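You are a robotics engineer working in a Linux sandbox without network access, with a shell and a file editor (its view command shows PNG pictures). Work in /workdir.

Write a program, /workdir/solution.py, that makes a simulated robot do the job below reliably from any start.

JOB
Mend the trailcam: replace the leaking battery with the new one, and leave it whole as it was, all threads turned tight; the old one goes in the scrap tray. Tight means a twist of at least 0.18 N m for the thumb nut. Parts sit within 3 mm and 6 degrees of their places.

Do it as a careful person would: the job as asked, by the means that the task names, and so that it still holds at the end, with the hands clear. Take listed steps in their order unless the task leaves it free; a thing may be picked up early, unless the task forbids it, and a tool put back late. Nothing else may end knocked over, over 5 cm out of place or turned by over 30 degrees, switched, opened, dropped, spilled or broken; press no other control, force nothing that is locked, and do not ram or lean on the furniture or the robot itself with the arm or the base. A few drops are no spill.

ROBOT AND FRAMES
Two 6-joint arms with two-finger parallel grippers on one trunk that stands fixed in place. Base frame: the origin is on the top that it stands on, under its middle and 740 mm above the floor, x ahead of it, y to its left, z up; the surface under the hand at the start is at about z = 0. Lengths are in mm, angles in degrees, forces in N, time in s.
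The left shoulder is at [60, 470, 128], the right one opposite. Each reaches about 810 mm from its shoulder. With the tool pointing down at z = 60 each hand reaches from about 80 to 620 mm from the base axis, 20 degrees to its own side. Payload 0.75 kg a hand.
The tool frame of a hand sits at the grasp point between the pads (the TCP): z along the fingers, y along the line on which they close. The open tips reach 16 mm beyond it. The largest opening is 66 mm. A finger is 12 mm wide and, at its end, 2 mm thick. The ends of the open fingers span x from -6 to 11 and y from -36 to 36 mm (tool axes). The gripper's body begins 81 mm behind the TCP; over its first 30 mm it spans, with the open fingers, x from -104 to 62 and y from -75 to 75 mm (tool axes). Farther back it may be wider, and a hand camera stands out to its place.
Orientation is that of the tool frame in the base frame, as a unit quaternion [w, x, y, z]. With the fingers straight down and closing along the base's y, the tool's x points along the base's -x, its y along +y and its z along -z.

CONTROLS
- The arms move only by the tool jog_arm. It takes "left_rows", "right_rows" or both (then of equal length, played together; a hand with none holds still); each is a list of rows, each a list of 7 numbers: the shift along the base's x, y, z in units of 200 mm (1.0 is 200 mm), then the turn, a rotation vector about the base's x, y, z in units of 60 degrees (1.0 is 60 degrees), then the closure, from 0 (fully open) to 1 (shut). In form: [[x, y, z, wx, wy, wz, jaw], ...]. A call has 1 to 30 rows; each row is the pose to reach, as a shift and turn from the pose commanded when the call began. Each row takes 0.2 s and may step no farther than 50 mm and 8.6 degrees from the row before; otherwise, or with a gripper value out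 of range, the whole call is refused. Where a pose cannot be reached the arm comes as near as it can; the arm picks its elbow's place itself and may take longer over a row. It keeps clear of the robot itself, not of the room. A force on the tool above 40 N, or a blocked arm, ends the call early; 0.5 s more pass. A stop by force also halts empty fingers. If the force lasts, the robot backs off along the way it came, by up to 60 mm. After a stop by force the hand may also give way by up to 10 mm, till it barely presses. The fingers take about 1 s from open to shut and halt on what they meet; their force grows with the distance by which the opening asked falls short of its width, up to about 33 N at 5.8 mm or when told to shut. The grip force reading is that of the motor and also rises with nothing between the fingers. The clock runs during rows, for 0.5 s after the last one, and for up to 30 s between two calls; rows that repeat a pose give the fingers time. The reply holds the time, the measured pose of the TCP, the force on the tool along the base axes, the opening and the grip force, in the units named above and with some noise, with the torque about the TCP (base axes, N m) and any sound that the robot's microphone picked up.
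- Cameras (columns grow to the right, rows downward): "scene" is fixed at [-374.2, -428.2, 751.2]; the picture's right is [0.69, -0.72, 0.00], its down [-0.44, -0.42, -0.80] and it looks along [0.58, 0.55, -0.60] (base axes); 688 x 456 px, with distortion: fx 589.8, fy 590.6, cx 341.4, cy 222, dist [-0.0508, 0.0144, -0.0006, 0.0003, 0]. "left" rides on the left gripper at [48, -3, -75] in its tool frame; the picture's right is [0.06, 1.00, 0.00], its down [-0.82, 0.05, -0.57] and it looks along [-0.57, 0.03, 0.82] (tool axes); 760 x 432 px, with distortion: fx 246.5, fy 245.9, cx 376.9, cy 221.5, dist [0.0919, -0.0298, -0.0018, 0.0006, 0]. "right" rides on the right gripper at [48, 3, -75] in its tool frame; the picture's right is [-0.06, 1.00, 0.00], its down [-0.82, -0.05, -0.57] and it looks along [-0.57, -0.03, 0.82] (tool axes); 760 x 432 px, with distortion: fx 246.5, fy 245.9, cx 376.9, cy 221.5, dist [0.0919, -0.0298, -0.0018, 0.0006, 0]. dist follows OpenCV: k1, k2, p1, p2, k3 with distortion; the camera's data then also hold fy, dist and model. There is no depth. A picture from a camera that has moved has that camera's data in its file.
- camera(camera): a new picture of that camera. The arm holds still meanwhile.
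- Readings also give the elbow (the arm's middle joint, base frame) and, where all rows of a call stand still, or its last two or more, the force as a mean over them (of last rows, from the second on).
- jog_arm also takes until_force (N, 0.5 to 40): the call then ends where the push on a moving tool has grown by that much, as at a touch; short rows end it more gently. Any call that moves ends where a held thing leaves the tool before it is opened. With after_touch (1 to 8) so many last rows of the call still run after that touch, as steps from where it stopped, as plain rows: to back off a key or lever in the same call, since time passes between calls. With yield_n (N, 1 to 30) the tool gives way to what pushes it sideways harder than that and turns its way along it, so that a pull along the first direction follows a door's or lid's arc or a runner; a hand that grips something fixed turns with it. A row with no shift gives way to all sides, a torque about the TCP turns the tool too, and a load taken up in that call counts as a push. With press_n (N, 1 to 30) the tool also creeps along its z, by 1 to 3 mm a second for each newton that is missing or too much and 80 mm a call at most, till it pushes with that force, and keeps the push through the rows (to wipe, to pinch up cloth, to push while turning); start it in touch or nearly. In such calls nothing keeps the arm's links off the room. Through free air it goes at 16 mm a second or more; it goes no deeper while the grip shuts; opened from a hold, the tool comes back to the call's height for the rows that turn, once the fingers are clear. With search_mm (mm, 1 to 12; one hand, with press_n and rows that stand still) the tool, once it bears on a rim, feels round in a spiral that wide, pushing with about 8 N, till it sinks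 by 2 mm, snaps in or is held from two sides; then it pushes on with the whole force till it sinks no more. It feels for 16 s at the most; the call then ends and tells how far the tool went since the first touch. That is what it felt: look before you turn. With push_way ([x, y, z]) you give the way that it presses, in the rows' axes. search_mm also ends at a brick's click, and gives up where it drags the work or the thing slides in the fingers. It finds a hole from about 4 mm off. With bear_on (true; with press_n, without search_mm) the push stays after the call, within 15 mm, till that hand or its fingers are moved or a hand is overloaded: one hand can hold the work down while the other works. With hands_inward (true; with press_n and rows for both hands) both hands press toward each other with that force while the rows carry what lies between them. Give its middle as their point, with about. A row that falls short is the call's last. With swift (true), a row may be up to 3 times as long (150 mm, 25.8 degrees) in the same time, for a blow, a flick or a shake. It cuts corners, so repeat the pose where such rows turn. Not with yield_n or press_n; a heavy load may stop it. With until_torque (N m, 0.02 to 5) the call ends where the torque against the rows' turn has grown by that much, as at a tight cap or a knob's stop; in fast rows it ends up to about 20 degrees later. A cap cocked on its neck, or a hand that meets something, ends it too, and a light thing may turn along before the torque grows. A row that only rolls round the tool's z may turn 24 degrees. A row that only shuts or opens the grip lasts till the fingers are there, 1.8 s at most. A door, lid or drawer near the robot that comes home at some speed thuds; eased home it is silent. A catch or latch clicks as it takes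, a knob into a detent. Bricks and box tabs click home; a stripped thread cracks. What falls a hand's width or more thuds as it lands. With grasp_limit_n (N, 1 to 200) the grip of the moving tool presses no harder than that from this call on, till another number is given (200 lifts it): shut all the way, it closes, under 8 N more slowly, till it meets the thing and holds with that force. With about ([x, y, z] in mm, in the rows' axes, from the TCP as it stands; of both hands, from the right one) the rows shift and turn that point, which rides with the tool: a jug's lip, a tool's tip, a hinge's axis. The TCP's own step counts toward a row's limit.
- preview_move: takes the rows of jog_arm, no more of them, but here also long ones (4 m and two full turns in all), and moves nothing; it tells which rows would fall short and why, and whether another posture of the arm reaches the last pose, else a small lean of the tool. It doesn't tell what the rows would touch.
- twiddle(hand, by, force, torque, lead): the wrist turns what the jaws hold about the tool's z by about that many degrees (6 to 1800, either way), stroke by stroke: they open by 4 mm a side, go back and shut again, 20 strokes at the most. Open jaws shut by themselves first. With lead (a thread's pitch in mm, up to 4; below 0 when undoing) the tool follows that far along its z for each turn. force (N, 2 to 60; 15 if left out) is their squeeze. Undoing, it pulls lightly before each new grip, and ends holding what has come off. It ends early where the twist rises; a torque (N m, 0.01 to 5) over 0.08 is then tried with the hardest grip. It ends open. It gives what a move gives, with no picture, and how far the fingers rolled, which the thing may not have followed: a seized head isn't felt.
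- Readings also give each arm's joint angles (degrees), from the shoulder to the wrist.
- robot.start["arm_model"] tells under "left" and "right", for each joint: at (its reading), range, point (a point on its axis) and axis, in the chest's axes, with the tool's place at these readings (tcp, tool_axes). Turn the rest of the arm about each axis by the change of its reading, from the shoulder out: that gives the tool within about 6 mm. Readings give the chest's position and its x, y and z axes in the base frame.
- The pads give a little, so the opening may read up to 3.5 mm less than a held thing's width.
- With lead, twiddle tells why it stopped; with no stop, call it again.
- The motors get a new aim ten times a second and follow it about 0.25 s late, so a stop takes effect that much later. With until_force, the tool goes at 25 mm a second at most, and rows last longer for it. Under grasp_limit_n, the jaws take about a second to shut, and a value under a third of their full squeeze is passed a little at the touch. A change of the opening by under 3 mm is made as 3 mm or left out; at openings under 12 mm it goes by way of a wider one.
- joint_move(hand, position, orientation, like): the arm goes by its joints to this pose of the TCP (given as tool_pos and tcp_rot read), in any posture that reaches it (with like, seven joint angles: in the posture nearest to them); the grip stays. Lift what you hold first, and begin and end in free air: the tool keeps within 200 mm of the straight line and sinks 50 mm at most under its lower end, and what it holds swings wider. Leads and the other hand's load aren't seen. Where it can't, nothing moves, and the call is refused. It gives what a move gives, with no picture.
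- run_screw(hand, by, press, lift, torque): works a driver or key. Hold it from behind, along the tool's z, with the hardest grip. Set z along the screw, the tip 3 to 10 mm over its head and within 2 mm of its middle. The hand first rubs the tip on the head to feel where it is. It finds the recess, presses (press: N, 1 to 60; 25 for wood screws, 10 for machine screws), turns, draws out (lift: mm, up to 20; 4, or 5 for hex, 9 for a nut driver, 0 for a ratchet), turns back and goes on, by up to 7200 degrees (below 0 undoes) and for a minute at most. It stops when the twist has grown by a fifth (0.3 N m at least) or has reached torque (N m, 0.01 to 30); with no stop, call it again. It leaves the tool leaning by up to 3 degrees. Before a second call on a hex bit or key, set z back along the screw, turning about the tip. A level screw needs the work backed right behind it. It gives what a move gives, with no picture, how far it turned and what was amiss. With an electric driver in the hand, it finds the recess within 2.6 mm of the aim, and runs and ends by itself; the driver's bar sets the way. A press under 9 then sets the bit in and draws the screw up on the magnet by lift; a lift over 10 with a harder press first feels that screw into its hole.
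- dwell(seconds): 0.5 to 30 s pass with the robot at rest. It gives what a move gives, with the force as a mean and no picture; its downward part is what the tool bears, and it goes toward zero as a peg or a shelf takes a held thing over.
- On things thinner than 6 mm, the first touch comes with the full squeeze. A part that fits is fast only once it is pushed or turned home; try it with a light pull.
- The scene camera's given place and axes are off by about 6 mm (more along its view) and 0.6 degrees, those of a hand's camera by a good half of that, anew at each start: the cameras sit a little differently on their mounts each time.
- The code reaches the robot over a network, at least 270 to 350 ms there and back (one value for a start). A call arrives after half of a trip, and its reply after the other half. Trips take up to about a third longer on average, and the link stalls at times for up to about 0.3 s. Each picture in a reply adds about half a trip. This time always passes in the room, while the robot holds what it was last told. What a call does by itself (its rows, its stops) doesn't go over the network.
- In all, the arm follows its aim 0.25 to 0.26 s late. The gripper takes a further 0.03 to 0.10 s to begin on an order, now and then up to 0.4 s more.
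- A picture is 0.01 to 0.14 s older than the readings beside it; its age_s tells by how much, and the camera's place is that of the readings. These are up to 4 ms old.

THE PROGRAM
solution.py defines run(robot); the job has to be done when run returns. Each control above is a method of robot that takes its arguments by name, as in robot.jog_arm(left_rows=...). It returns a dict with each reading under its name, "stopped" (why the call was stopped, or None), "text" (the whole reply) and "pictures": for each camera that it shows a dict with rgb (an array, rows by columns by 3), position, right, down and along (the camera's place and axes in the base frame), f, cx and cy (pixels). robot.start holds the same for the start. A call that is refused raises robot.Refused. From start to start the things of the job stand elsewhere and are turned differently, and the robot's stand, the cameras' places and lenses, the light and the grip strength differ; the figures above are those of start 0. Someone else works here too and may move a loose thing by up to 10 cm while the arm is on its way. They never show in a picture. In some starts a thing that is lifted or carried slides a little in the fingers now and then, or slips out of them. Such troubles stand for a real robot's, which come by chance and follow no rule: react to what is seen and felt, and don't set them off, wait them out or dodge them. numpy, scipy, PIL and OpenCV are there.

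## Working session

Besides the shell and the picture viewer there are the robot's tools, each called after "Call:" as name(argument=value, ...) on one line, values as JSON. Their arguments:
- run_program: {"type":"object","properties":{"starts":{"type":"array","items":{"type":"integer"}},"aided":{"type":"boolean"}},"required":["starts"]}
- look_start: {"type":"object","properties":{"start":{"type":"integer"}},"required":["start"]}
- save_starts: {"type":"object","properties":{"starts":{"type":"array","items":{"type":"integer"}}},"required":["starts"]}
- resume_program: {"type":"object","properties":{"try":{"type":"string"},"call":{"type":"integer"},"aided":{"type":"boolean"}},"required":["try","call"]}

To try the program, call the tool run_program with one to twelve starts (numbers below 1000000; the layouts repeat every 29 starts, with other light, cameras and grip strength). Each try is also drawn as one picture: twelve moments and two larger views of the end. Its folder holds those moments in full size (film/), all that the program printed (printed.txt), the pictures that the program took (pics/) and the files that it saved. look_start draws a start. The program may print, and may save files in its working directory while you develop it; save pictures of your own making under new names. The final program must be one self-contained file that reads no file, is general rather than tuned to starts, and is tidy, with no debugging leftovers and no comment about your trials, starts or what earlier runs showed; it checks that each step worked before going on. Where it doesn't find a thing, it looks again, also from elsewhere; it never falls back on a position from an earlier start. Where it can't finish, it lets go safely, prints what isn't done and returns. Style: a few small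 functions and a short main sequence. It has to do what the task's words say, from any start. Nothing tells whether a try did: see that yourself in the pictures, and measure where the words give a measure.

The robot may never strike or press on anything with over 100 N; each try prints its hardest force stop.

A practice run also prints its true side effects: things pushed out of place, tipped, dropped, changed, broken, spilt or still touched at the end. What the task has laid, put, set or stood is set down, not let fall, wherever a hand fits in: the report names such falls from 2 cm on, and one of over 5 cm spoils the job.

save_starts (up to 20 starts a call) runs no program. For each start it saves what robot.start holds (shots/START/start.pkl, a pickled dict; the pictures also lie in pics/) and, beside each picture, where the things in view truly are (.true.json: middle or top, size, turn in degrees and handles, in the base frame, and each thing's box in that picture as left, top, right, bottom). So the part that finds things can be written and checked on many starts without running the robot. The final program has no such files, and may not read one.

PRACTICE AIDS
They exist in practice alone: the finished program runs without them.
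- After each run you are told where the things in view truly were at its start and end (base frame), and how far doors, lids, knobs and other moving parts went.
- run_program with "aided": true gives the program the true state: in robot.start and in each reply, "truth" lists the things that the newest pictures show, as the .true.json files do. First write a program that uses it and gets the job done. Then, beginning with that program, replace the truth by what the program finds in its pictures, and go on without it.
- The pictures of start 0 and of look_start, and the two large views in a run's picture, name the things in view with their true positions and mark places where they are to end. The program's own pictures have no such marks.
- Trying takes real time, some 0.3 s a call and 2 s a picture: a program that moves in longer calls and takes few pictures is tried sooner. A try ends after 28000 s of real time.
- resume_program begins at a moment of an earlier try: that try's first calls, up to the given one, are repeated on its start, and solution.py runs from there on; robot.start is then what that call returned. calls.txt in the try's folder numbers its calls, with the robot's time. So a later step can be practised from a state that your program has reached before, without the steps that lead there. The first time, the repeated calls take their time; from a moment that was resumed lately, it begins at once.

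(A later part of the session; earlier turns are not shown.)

```bash
cd /workdir/dev; for s in 25 16; do f=../runs/023_start$s/out.txt; grep -n "# feel\|# tighten\|# lower\|PRINT" $f | tail -32; done; f=../runs/023_start25/out.txt; n=$(grep -n "PRINT fit thumb" $f | head -1 | cut -d: -f1); sed -n "$((n-200)),$((n+1))p" $f | grep -v "# fit\|# settle" | cut -c1-200
```

```text
1134:      # lower left 3.1
1156:      # lower left 2.0
1159:      # feel contact bar rise 0
1254:      # lower left 2.3
1271:      # lower left 2.3
1298:      # lower left 2.2
1316:      # lower left 1.9
1319:      # feel cover rise 0
1393:      # lower left 5.7
1514:      # tighten twist 0.29 friction 0.05
1530:      # lower left 2.8
1533:      # feel thumb nut rise 2.79837591119761
1534:PRINT fit thumb nut: it does not sit in its place
1688:      # lower left 6.5
1796:      # tighten twist 0.30 friction 0.06
1812:      # lower left 2.4
1815:      # feel thumb nut rise 2.449134457054271
1816:PRINT fit thumb nut: it does not sit in its place
1979:      # lower left 6.1
2077:      # tighten twist 0.32 friction 0.04
2093:      # lower left 2.7
2096:      # feel thumb nut rise 2.6925035749374047
2097:PRINT fit thumb nut: it does not sit in its place
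2264:      # lower left 6.3
2372:      # tighten twist 0.33 friction 0.04
2392:      # lower left 2.5
2395:      # feel thumb nut rise 2.5346068989115906
2396:PRINT fit thumb nut: it does not sit in its place
2565:      # lower left 6.3
2676:      # tighten twist 0.30 friction 0.00
2683:PRINT fit thumb nut: stopped in row 2 (left hand): the force on the tool passed its limit at 40 N (the readings are from after the stop); the commanded pose is now the measured one
2684:PRINT Stopped, as the thumb nut could not be handled. Not done: fit thumb nut, fit thumb nut
299:      # lower left -0.4
479:      # lower left -0.7
538:      # lower left 2.7
593:      # lower left 1.4
676:      # lower left 0.5
810:      # lower left 6.2
831:      # lower left -0.3
834:      # feel new battery rise 0
937:      # lower left 1.1
958:      # lower left -0.3
961:      # feel contact bar rise 0
1061:      # lower left 0.3
1085:      # lower left -0.4
1088:      # feel cover rise 0
1165:      # lower left 4.4
1275:      # tighten twist 0.34 friction 0.04
1295:      # lower left 3.0
1298:      # feel thumb nut rise 3.001280460030898
1299:PRINT fit thumb nut: it does not sit in its place
1462:      # lower left 10.7
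1491:      # lower left 5.1
1589:      # tighten twist 0.29 friction 0.04
1607:      # lower left 0.6
1610:      # feel thumb nut rise 0
1686:      # lower left 5.2
1772:      # tighten twist 0.33 friction 0.03
1794:      # lower left 0.7
1797:      # feel thumb nut rise 0
1798:PRINT The trailcam is mended.
501 fit/take/pick_up/look PICTURE left
      # likeness thumb nut 0.88
502 fit/take/pick_up/grasp/open t=1072.2 l p=[173.5, 245.9, 39.5] j7=-123.0 F=[-2.4, 2.4, -0.6] Tz=0.06 gap=46.0/0.1 
503 take/pick_up/grasp/settle/move t=1073.9 l p=[174.3, 243.8, 40.4] j7=-123.0 F=[0.7, -3.6, -2.2] Tz=-0.08 gap=46.0/0.0 
      # move to [180.4 250.5  43.5] err [ 0.  -1.3  0.2] dq [-0.02  0.02 -0.08 -0.19 -0.19  0.35] press None
504 take/pick_up/grasp/settle/move t=1075.7 l p=[173.6, 244.6, 40.3] j7=-122.6 F=[-1.2, 1.9, -2.3] Tz=0.07 gap=46.0/0.0 
      # move to [180.4 250.5  43.7] err [-0.6 -0.5 -0.1] dq [-0.19  0.    0.01  0.02 -0.07 -0.3 ] press None
505 fit/take/pick_up/grasp/move t=1078.0 l p=[175.3, 244.7, 17.5] j7=-122.2 F=[2.9, -5.4, -5.0] Tz=0.04 gap=46.0/0.1 
      # move to [180.3 250.5  22.1] err [ 0.6 -0.7 -1.2] dq [-0.    0.31 -0.04  0.08 -0.35 -0.01] press None
506 take/pick_up/grasp/settle/move t=1079.8 l p=[174.3, 245.9, 19.1] j7=-122.8 F=[-1.9, 2.9, -1.6] Tz=-0.01 gap=46.0/0.0 
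      # move to [180.4 250.5  22.1] err [-0.4  0.5  0.4] dq [-0.07 -0.16  0.08  0.1   0.09  0.  ] press None
507 take/pick_up/grasp/close_on/shut t=1081.2 l p=[174.5, 245.8, 19.2] j7=-122.5 F=[-0.9, 2.6, -0.3] Tz=0.05 gap=25.2/33.2 
508 fit/take/pick_up/lift/move t=1084.9 l p=[174.3, 245.4, 59.7] j7=-122.1 F=[-0.2, 0.6, -0.7] Tz=0.02 gap=25.2/33.2 
      T ('thumb nut', '[181.0, 247.0, 49.0]', -107.0, 0)
      # move to [180.2 250.9  62.6] err [0.7 0.  0.5] dq [ 0.01 -0.01 -0.11  0.21  0.13 -0.48] press 0
509 fit/take/pick_up/check_hold/look PICTURE left
      # check_hold thumb nut [ 0.76 -0.26  0.02] [-0.04  0.14  0.03]
510 fit/insert/travel/move t=1088.3 l p=[174.0, 245.7, 213.2] j7=-122.1 F=[-0.1, 0.4, 0.4] Tz=-0.06 gap=25.2/32.8 
      T ('thumb nut', '[183.0, 247.0, 203.0]', -107.0, 0)
      # move to [180.9 251.  216. ] err [0.4 0.5 0.6] dq [ 0.14 -0.12 -0.01 -0.01  0.04 -0.25] press None
511 fit/insert/travel/move t=1092.4 l p=[158.6, 163.3, 213.2] j7=-24.0 F=[-2.8, 8.4, -4.6] Tz=-0.01 gap=25.2/33.0 
      T ('thumb nut', '[166.0, 164.0, 203.0]', -18.0, 0)
512 fit/insert/travel/move t=1096.5 l p=[145.1, 83.1, 215.2] j7=70.6 F=[-2.1, 10.4, -4.7] Tz=-0.02 gap=25.2/32.7 
      T ('thumb nut', '[151.0, 82.0, 204.0]', 70.0, 0)
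513 fit/insert/travel/move t=1100.6 l p=[133.8, 15.3, 217.4] j7=146.8 F=[1.0, -4.6, 3.1] Tz=-0.03 gap=25.2/33.3 
      T ('thumb nut', '[139.0, 13.0, 206.0]', 143.0, 1)
      # move to [141.1  18.  216. ] err [-0.4 -0.3  3. ] dq [-0.14 -0.14 -0.36  0.2   0.2  -0.25] press None
514 fit/insert/travel/move t=1102.3 l p=[135.2, 15.6, 211.4] j7=146.5 F=[-0.2, -0.1, -1.6] Tz=0.0 gap=25.2/32.7 
      T ('thumb nut', '[140.0, 13.0, 200.0]', 143.0, 0)
      # move to [141.1  18.  212. ] err [1.  0.1 1. ] dq [ 0.08 -0.02 -0.16  0.12  0.11  0.03] press None
515 fit/insert/check_hold/look PICTURE left
      # check_hold thumb nut [ 0.31 -0.57 -1.06] [-0.05  0.06  0.03]
516 fit/insert/settle/move t=1104.7 l p=[135.2, 15.2, 201.0] j7=146.5 F=[2.6, -12.9, 3.6] Tz=-0.02 gap=25.2/33.1 
      T ('thumb nut', '[140.0, 13.0, 189.0]', 143.0, 0)
      # move to [141.7  18.2 203.1] err [ 0.4 -0.4 -0.5] dq [ 0.06  0.16 -0.14 -0.04  0.06 -0.06] press None
517 fit/insert/settle/move t=1106.3 l p=[134.7, 15.4, 200.6] j7=146.3 F=[1.2, -12.1, 4.3] Tz=-0.02 gap=25.2/32.8 
      # move to [141.7  18.1 202.5] err [-0.1 -0.1 -0.4] dq [-0.06 -0.06  0.17  0.09 -0.22 -0.01] press None
518 fit/insert/lower/move t=1108.4 l p=[135.0, 15.8, 196.0] j7=146.3 F=[0.9, -2.0, -2.4] Tz=0.0 gap=25.2/32.7 
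      T ('thumb nut', '[140.0, 13.0, 184.0]', 143.0, 0)
      # move to [141.7  18.1 199.1] err [ 0.3  0.3 -1.6] dq [ 0.02  0.03  0.25  0.04 -0.17  0.12] press 0.0
519 fit/insert/lower/move t=1110.5 l p=[134.9, 15.8, 193.4] j7=146.3 F=[2.3, -10.7, 4.1] Tz=-0.03 gap=25.2/32.9 
      T ('thumb nut', '[140.0, 14.0, 182.0]', 143.0, 0)
      # move to [141.7  18.1 194.5] err [0.2 0.3 0.4] dq [-0.01 -0.05 -0.    0.08  0.06  0.13] press 0.0
520 fit/insert/lower/move t=1112.6 l p=[134.9, 16.3, 191.3] j7=146.6 F=[1.8, -8.8, 4.1] Tz=-0.02 gap=25.2/32.3 
      T ('thumb nut', '[140.0, 14.0, 180.0]', 143.0, 0)
      # move to [141.7  18.1 192. ] err [0.2 0.8 0.9] dq [ 0.01 -0.17  0.09  0.08  0.08 -0.24] press 0.0
521 fit/insert/lower/move t=1114.8 l p=[134.9, 16.4, 191.3] j7=146.4 F=[-0.1, 1.3, 2.0] Tz=0.0 gap=25.2/33.5 
      # move to [141.7  18.1 189.9] err [0.2 0.9 3. ] dq [-0.   -0.46  0.13  0.11 -0.02  0.03] press 0.4
522 fit/insert/lower/move t=1116.9 l p=[134.9, 16.3, 191.2] j7=146.4 F=[0.4, -2.6, 6.1] Tz=-0.06 gap=25.2/32.8 
      # move to [141.7  18.1 189.9] err [0.2 0.8 2.9] dq [-0.   -0.44  0.12  0.11 -0.03  0.03] press 3.9
      # lower left 5.7
523 fit/screw_on/move t=1118.6 l p=[134.9, 16.4, 191.3] j7=146.4 F=[0.7, -8.7, 6.5] Tz=0.0 gap=25.2/33.0 
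      # move to [141.9  18.9 192.8] err [0.  0.1 0.1] dq [ 0.   -0.02  0.01 -0.    0.01  0.  ] press 4
524 fit/screw_on/roll t=1124.1 l p=[134.1, 16.1, 190.4] j7=-153.3 F=[0.2, -0.6, -1.5] Tz=0.04 gap=25.1/32.7 
      T ('thumb nut', '[140.0, 14.0, 179.0]', -155.0, 0)
525 fit/screw_on/comes_up/move t=1125.8 l p=[134.1, 16.1, 190.5] j7=-153.3 F=[-1.9, 4.1, -14.7] Tz=0.01 gap=25.1/33.2 
      # move to [141.1  18.7 194.9] err [-0.   0.  -2.9] dq [ 0.01  0.12  0.36 -0.02 -0.33 -0.  ] press -6
526 fit/screw_on/comes_up/move t=1127.5 l p=[134.1, 16.1, 190.4] j7=-153.3 F=[-0.3, 3.8, -7.4] Tz=0.02 gap=25.1/33.1 
      # move to [141.1  18.7 191.9] err [-0.  0. -0.] dq [ 0.01 -0.31  0.47 -0.03 -0.57  0.19] press 0
527 fit/screw_on/regrip/open t=1128.9 l p=[134.0, 17.3, 190.5] j7=-153.3 F=[-1.4, 3.7, -4.6] Tz=0.02 gap=38.1/0.0 
      T ('thumb nut', '[140.0, 14.0, 179.0]', -154.0, 0)
528 fit/screw_on/regrip/roll t=1132.7 l p=[134.2, 17.6, 191.4] j7=146.4 F=[-1.7, 7.8, -5.8] Tz=0.04 gap=38.1/0.1 
529 fit/screw_on/regrip/settle/move t=1134.5 l p=[133.8, 16.5, 187.0] j7=146.8 F=[-1.4, 2.7, -3.3] Tz=0.02 gap=38.1/0.1 
      # move to [141.1  18.  187. ] err [-0.2  1.1  1.6] dq [-0.06 -0.31  0.18  0.12  0.05 -0.21] press None
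530 fit/screw_on/regrip/settle/move t=1136.2 l p=[133.9, 16.1, 186.7] j7=146.8 F=[0.5, -0.8, 0.2] Tz=-0.02 gap=38.1/0.1 
      # move to [141.1  18.  187. ] err [-0.1  0.7  1.3] dq [-0.06 -0.22  0.1   0.12  0.04 -0.2 ] press None
531 fit/screw_on/regrip/settle/move t=1137.9 l p=[133.0, 15.2, 186.7] j7=146.3 F=[0.0, -2.0, 0.5] Tz=0.02 gap=38.1/0.1 
      # move to [141.1  18.  187. ] err [-1.1 -0.2  1.2] dq [-0.05 -0.16  0.02 -0.2  -0.06  0.23] press None
532 fit/screw_on/regrip/settle/move t=1139.6 l p=[134.9, 15.7, 186.6] j7=146.7 F=[1.6, -7.5, 2.7] Tz=-0.03 gap=38.1/0.1 
      # move to [141.   18.1 188.2] err [0.9 0.3 0. ] dq [ 0.02 -0.06  0.09  0.21 -0.08 -0.12] press None
533 fit/screw_on/regrip/settle/move t=1141.3 l p=[133.2, 16.1, 185.9] j7=146.5 F=[0.2, 0.0, 0.1] Tz=0.01 gap=38.1/0.1 
      # move to [141.1  18.  187. ] err [-0.8  0.7  0.4] dq [-0.01 -0.15  0.16 -0.18  0.05  0.11] press None
534 fit/screw_on/regrip/settle/move t=1143.0 l p=[134.1, 14.8, 185.0] j7=146.5 F=[2.5, -10.4, 5.2] Tz=-0.03 gap=38.1/0.0 
      # move to [141.   18.1 187.4] err [ 0.1 -0.6 -0.8] dq [-0.05  0.03  0.12  0.09 -0.29 -0.  ] press None
535 fit/screw_on/regrip/close_on/shut t=1144.6 l p=[134.8, 15.6, 185.1] j7=146.5 F=[-0.7, 3.5, -0.4] Tz=-0.03 gap=25.3/19.5 
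536 fit/screw_on/roll t=1150.2 l p=[134.4, 15.5, 184.4] j7=-153.2 F=[-0.9, 5.8, -1.4] Tz=0.08 gap=25.3/19.5 
      T ('thumb nut', '[140.0, 14.0, 178.0]', -94.0, 0)
537 fit/screw_on/regrip/open t=1151.5 l p=[134.3, 15.5, 184.5] j7=-153.3 F=[1.8, -5.8, 1.4] Tz=0.01 gap=38.3/0.1 
538 fit/screw_on/regrip/roll t=1155.4 l p=[133.7, 15.6, 184.8] j7=145.8 F=[0.7, -1.5, -1.7] Tz=-0.01 gap=38.3/0.1 
539 fit/screw_on/regrip/settle/move t=1157.1 l p=[134.0, 14.9, 185.2] j7=146.5 F=[1.9, -10.4, 3.8] Tz=-0.03 gap=38.3/0.1 
      # move to [141.1  18.  187. ] err [-0.1 -0.5 -0.3] dq [-0.03  0.21 -0.27  0.03  0.2   0.07] press None
540 fit/screw_on/regrip/close_on/shut t=1158.8 l p=[134.8, 15.7, 185.2] j7=146.5 F=[1.6, -10.5, 4.7] Tz=-0.04 gap=25.3/18.7 
541 fit/screw_on/roll t=1164.7 l p=[134.6, 15.5, 184.3] j7=-153.0 F=[0.9, -2.2, 0.3] Tz=0.06 gap=25.3/18.7 
      T ('thumb nut', '[140.0, 14.0, 177.0]', -33.0, 0)
542 fit/screw_on/regrip/open t=1166.1 l p=[134.3, 16.7, 184.5] j7=-153.2 F=[-1.1, 7.0, -5.1] Tz=0.02 gap=38.3/0.2 
543 fit/screw_on/regrip/roll t=1169.9 l p=[133.8, 16.4, 184.3] j7=145.7 F=[-0.8, 4.4, -2.8] Tz=0.0 gap=38.3/0.0 
      T ('top cover', '[140.0, 69.0, 145.0]', -89.0, 0)
544 fit/screw_on/regrip/settle/move t=1171.6 l p=[134.8, 15.9, 184.5] j7=146.7 F=[0.7, -2.1, 0.2] Tz=0.04 gap=38.3/0.1 
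      # move to [141.1  18.  187. ] err [ 0.7  0.5 -1. ] dq [ 0.09  0.02  0.15  0.03 -0.03 -0.04] press None
545 fit/screw_on/regrip/settle/move t=1173.3 l p=[134.4, 15.4, 184.6] j7=146.3 F=[0.0, -0.2, -1.2] Tz=0.02 gap=38.3/0.1 
      # move to [141.1  18.  186. ] err [0.3 0.1 0.1] dq [ 0.01 -0.05  0.06  0.06 -0.08  0.3 ] press None
546 fit/screw_on/regrip/close_on/shut t=1175.0 l p=[134.8, 16.0, 184.6] j7=146.4 F=[-2.6, 7.7, -1.2] Tz=0.04 gap=25.4/18.8 
547 fit/screw_on/roll t=1180.5 l p=[134.5, 15.8, 183.9] j7=-152.9 F=[1.1, -1.0, -0.2] Tz=0.12 gap=25.3/19.1 
      T ('thumb nut', '[140.0, 14.0, 176.0]', 28.0, 0)
548 fit/screw_on/regrip/open t=1181.7 l p=[134.4, 16.3, 184.1] j7=-153.7 F=[1.3, -2.0, 0.7] Tz=-0.02 gap=38.3/0.0 
      T ('thumb nut', '[140.0, 14.0, 176.0]', 27.0, 0)
549 fit/screw_on/regrip/roll t=1185.7 l p=[134.4, 15.6, 183.9] j7=146.4 F=[1.6, -4.0, 1.0] Tz=-0.02 gap=38.3/0.1 
550 fit/screw_on/regrip/settle/move t=1187.4 l p=[133.5, 16.6, 185.5] j7=146.6 F=[-0.8, 0.7, 0.1] Tz=0.0 gap=38.3/0.0 
      # move to [141.1  18.  187. ] err [-0.5  1.2  0. ] dq [ 0.03 -0.05  0.08 -0.16  0.28  0.05] press None
551 fit/screw_on/regrip/settle/move t=1189.1 l p=[133.9, 15.6, 185.8] j7=146.6 F=[0.8, -0.1, -0.9] Tz=0.02 gap=38.3/0.1 
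      # move to [141.1  18.1 187. ] err [-0.2  0.2  0.3] dq [-0.06  0.1  -0.22  0.1   0.32 -0.05] press None
552 fit/screw_on/regrip/close_on/shut t=1190.8 l p=[134.7, 15.5, 185.7] j7=146.5 F=[0.3, 3.5, 0.5] Tz=0.01 gap=25.4/19.1 
553 fit/screw_on/roll t=1196.3 l p=[134.6, 15.6, 185.0] j7=-152.9 F=[0.3, 0.3, 0.3] Tz=0.04 gap=25.4/19.0 
      T ('thumb nut', '[140.0, 14.0, 176.0]', 88.0, 0)
554 fit/screw_on/regrip/open t=1197.6 l p=[134.6, 15.3, 185.0] j7=-153.1 F=[1.9, -8.2, 2.5] Tz=0.03 gap=38.4/0.0 
555 fit/screw_on/regrip/roll t=1201.4 l p=[134.4, 15.5, 185.0] j7=145.8 F=[-1.0, -1.2, -0.1] Tz=-0.01 gap=38.4/0.1 
556 fit/screw_on/regrip/settle/move t=1203.1 l p=[134.0, 16.0, 185.6] j7=146.6 F=[-1.5, 9.7, -5.7] Tz=-0.02 gap=38.4/0.1 
      # move to [141.1  18.  187. ] err [-0.1  0.6  0.1] dq [ 0.04 -0.07  0.08 -0.07  0.08 -0.  ] press None
557 fit/screw_on/regrip/close_on/shut t=1204.8 l p=[134.8, 16.0, 185.6] j7=146.7 F=[1.0, -5.9, 5.1] Tz=-0.03 gap=25.5/19.0 
558 fit/screw_on/roll t=1210.3 l p=[134.6, 15.7, 185.0] j7=-153.1 F=[-1.4, 3.8, -0.4] Tz=0.05 gap=25.4/19.1 
      T ('thumb nut', '[140.0, 14.0, 175.0]', 148.0, 0)
559 fit/screw_on/regrip/open t=1211.7 l p=[135.0, 15.8, 185.0] j7=-153.3 F=[1.1, -2.0, 0.6] Tz=0.06 gap=38.4/0.0 
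      T ('thumb nut', '[140.0, 14.0, 175.0]', 147.0, 0)
560 fit/screw_on/regrip/roll t=1215.6 l p=[134.2, 15.4, 185.4] j7=146.1 F=[0.8, -0.8, -0.7] Tz=0.0 gap=38.4/0.0 
561 fit/screw_on/regrip/settle/move t=1217.2 l p=[133.6, 15.3, 185.6] j7=146.4 F=[1.3, -0.7, 0.6] Tz=0.01 gap=38.4/0.1 
      # move to [141.1  18.  187. ] err [-0.5 -0.1  0.1] dq [ 0.   -0.04  0.05 -0.14 -0.05  0.12] press None
562 fit/screw_on/regrip/close_on/shut t=1219.0 l p=[134.7, 15.1, 185.7] j7=146.4 F=[-2.2, 9.6, -3.4] Tz=0.01 gap=25.4/20.0 
563 fit/screw_on/roll t=1224.8 l p=[134.9, 15.2, 184.7] j7=-152.8 F=[-0.3, 2.6, 0.3] Tz=0.05 gap=25.4/19.5 
      T ('thumb nut', '[140.0, 14.0, 174.0]', -152.0, 0)
564 fit/screw_on/regrip/open t=1226.1 l p=[133.7, 15.1, 185.0] j7=-152.8 F=[0.8, -3.3, -0.1] Tz=0.07 gap=38.4/0.0 
565 fit/screw_on/regrip/roll t=1230.0 l p=[133.3, 14.7, 185.1] j7=145.6 F=[1.3, -6.0, 2.3] Tz=0.0 gap=38.4/0.0 
566 fit/screw_on/regrip/settle/move t=1231.7 l p=[133.8, 14.6, 185.1] j7=146.5 F=[1.7, -8.7, 2.8] Tz=-0.03 gap=38.4/0.1 
      # move to [141.1  18.  187. ] err [-0.3 -0.8 -0.4] dq [-0.03 -0.04  0.14 -0.05 -0.36  0.1 ] press None
567 fit/screw_on/regrip/settle/move t=1233.4 l p=[133.7, 15.1, 184.7] j7=146.6 F=[0.2, -2.8, -0.9] Tz=0.06 gap=38.4/0.1 
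      # move to [141.   18.  186.6] err [-0.3 -0.3 -0.4] dq [-0.05 -0.08  0.19 -0.   -0.28 -0.  ] press None
568 fit/screw_on/regrip/close_on/shut t=1234.9 l p=[134.6, 15.4, 184.7] j7=146.6 F=[-0.8, 3.0, 0.7] Tz=0.0 gap=25.5/19.3 
      T ('thumb nut', '[140.0, 14.0, 174.0]', -151.0, 0)
569 fit/screw_on/roll t=1237.3 l p=[133.4, 15.5, 184.6] j7=71.2 F=[1.0, -4.0, 2.4] Tz=-0.18 gap=25.6/19.0 {'stopped': 'stopped in row 5 (left hand): the torque grew by the amount asked; the commanded 
      T ('thumb nut', '[140.0, 14.0, 174.0]', 131.0, 0)
570 fit/screw_on/let_go/open t=1238.8 l p=[133.4, 15.7, 184.7] j7=72.1 F=[-2.1, 9.1, -4.7] Tz=-0.05 gap=46.4/0.1 
571 fit/screw_on/let_go/move t=1241.3 l p=[133.8, 15.1, 215.5] j7=73.5 F=[2.4, -11.0, 3.8] Tz=-0.05 gap=46.4/0.1 
      # move to [140.4  18.4 210.6] err [ 0.2 -0.8  6.4] dq [ 0.03 -0.22 -0.88 -0.03  0.47 -1.37] press None
572 fit/screw_on/reset_aim t=1242.4 l p=[133.9, 15.6, 214.9] j7=73.5 F=[0.1, 2.0, -2.7] Tz=0.0 gap=46.4/0.0 
573 fit/screw_on/grasp/open t=1243.5 l p=[133.9, 15.6, 215.1] j7=73.5 F=[-0.4, 2.4, -3.5] Tz=0.04 gap=46.4/0.0 
574 fit/screw_on/grasp/settle/move t=1245.6 l p=[134.8, 15.3, 205.0] j7=56.6 F=[2.4, -11.8, 4.8] Tz=-0.02 gap=46.4/0.2 
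      # move to [141.1  18.  207.4] err [ 0.6 -0.2 -0.9] dq [ 0.09  0.03  0.13 -0.03 -0.19 -0.02] press None
575 fit/screw_on/grasp/move t=1247.9 l p=[134.1, 15.3, 183.9] j7=56.6 F=[2.2, -13.9, 5.2] Tz=0.04 gap=46.5/0.5 
      # move to [141.1  18.  186. ] err [ 0.  -0.1 -0.6] dq [-0.05  0.07  0.01  0.11 -0.01 -0.14] press None
576 fit/screw_on/grasp/settle/move t=1249.5 l p=[134.4, 15.5, 184.1] j7=56.5 F=[1.3, -5.3, -0.4] Tz=-0.03 gap=46.4/0.1 
      # move to [141.1  18.  186. ] err [ 0.3  0.1 -0.4] dq [0.04 0.04 0.01 0.02 0.03 0.06] press None
577 fit/screw_on/grasp/close_on/shut t=1251.1 l p=[134.2, 15.6, 184.1] j7=56.6 F=[2.1, -6.9, 0.4] Tz=-0.06 gap=25.8/33.1 
578 fit/screw_on/tighten/roll t=1253.3 l p=[134.3, 15.7, 184.1] j7=56.2 F=[-0.4, -0.5, 0.6] Tz=0.16 gap=25.8/33.0 
579 fit/screw_on/tighten/roll t=1255.6 l p=[134.3, 15.7, 184.1] j7=55.5 F=[-1.8, 8.4, -3.2] Tz=0.32 gap=25.8/33.0 
      T ('thumb nut', '[140.0, 14.0, 174.0]', 130.0, 0)
580 fit/screw_on/tighten/roll t=1257.9 l p=[134.3, 15.7, 184.1] j7=53.7 F=[-1.9, 6.4, -1.2] Tz=0.28 gap=25.8/33.2 
581 fit/screw_on/tighten/roll t=1260.2 l p=[134.3, 15.7, 184.1] j7=52.2 F=[-1.7, 5.6, -0.5] Tz=0.3 gap=25.8/32.9 
      T ('thumb nut', '[140.0, 14.0, 174.0]', 129.0, 0)
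582 fit/screw_on/tighten/roll t=1262.5 l p=[134.5, 15.6, 184.2] j7=50.5 F=[0.7, -9.9, 3.1] Tz=0.19 gap=25.7/32.9 
583 fit/screw_on/tighten/roll t=1264.8 l p=[134.4, 15.6, 184.2] j7=48.9 F=[0.3, -0.6, 0.4] Tz=0.24 gap=25.6/33.0 
      T ('thumb nut', '[140.0, 14.0, 174.0]', 128.0, 0)
584 fit/screw_on/tighten/roll t=1267.0 l p=[134.4, 15.6, 184.2] j7=47.4 F=[-0.8, -0.3, 0.2] Tz=0.2 gap=25.5/33.0 
585 fit/screw_on/tighten/roll t=1269.3 l p=[134.4, 15.6, 184.2] j7=45.9 F=[1.2, -1.5, -0.3] Tz=0.19 gap=25.5/32.9 
586 fit/screw_on/tighten/roll t=1271.6 l p=[134.2, 15.8, 184.2] j7=43.9 F=[0.7, -1.5, 0.6] Tz=0.12 gap=25.3/32.9 
587 fit/screw_on/tighten/roll t=1273.9 l p=[134.3, 15.6, 184.2] j7=42.9 F=[0.9, -3.6, 0.3] Tz=0.17 gap=25.2/33.2 
      T ('thumb nut', '[140.0, 14.0, 174.0]', 127.0, 0)
588 fit/screw_on/tighten/roll t=1276.2 l p=[134.4, 15.6, 184.2] j7=41.4 F=[0.3, -0.9, 0.1] Tz=0.25 gap=25.1/33.2 
589 fit/screw_on/tighten/roll t=1278.5 l p=[134.3, 15.6, 184.2] j7=40.3 F=[0.3, -2.4, -0.2] Tz=0.21 gap=25.1/32.8 
590 fit/screw_on/tighten/roll t=1280.8 l p=[134.3, 15.6, 184.2] j7=39.0 F=[-0.8, 0.1, -0.1] Tz=0.29 gap=25.1/32.8 
      T ('thumb nut', '[140.0, 14.0, 174.0]', 126.0, 0)
591 fit/screw_on/tighten/roll t=1283.1 l p=[134.3, 15.6, 184.2] j7=37.6 F=[-0.2, -1.5, -0.2] Tz=0.32 gap=25.1/33.8 
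592 fit/screw_on/tighten/roll t=1285.3 l p=[134.2, 15.7, 184.2] j7=36.1 F=[-2.1, 6.2, -1.3] Tz=0.34 gap=25.1/32.9 
      T ('thumb nut', '[140.0, 14.0, 174.0]', 125.0, 0)
      # tighten twist 0.29 friction 0.05
593 fit/screw_on/let_go/open t=1286.7 l p=[134.4, 15.8, 184.3] j7=34.3 F=[-0.2, 4.6, -3.8] Tz=0.06 gap=40.1/0.0 
594 fit/screw_on/let_go/move t=1289.2 l p=[134.4, 16.7, 209.5] j7=34.2 F=[0.4, -3.7, 2.0] Tz=-0.01 gap=40.1/0.0 
      # move to [141.4  18.5 210.2] err [-0.1  0.7  0.8] dq [-0.06 -0.14  0.05  0.16  0.11 -0.12] press None
595 fit/feel/travel/move t=1292.3 l p=[134.4, 16.0, 211.4] j7=-13.5 F=[1.3, -6.5, 1.4] Tz=0.0 gap=40.1/0.0 
      # move to [141.1  18.  212.4] err [0.2 0.5 0.5] dq [ 0.07 -0.03 -0.06 -0.08  0.17  0.08] press None
596 fit/feel/shut t=1293.8 l p=[134.5, 15.5, 211.3] j7=-13.5 F=[0.8, -5.3, 0.5] Tz=0.0 gap=0.0/25.3 
597 fit/feel/settle/move t=1295.5 l p=[134.6, 15.6, 203.7] j7=-13.5 F=[0.3, -1.5, -2.6] Tz=0.01 gap=0.0/24.9 
      # move to [141.1  18.  206.4] err [ 0.5  0.1 -1.2] dq [ 0.07 -0.03  0.27 -0.01 -0.25  0.02] press None
598 fit/feel/lower/move t=1297.8 l p=[134.5, 14.9, 201.7] j7=-13.5 F=[2.8, -14.5, 7.0] Tz=-0.03 gap=0.0/25.5 
      # move to [141.1  18.  202.2] err [ 0.3 -0.6  1. ] dq [ 0.   -0.09 -0.04  0.06 -0.17  0.  ] press 0.0
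599 fit/feel/lower/move t=1299.8 l p=[134.5, 14.9, 201.7] j7=-13.5 F=[1.5, -5.0, 2.6] Tz=0.01 gap=0.0/25.3 
      # move to [141.1  18.  200.2] err [ 0.3 -0.6  3. ] dq [ 0.   -0.08 -0.45  0.06  0.23  0.  ] press 0.5
600 fit/feel/lower/move t=1302.1 l p=[134.5, 15.1, 201.7] j7=-13.5 F=[1.8, -8.8, 8.3] Tz=-0.01 gap=0.0/25.1 
      # move to [141.1  18.  200.2] err [ 0.3 -0.4  3. ] dq [-0.   -0.33 -0.07  0.09 -0.16 -0.15] press 4.0
      # lower left 2.8
601 fit/feel/move t=1304.0 l p=[134.4, 16.4, 216.9] j7=-13.5 F=[0.7, 0.1, -1.4] Tz=0.02 gap=0.0/25.2 
      # move to [141.1  18.  218.2] err [0.2 0.8 0.3] dq [-0.02 -0.22  0.29  0.14 -0.12 -0.05] press 0
      # feel thumb nut rise 2.79837591119761
PRINT fit thumb nut: it does not sit in its place
602 recover/open t=1305.3 l p=[134.2, 15.8, 217.1] j7=-13.5 F=[2.3, -7.3, 2.9] Tz=-0.02 gap=6.0/0.1 
```

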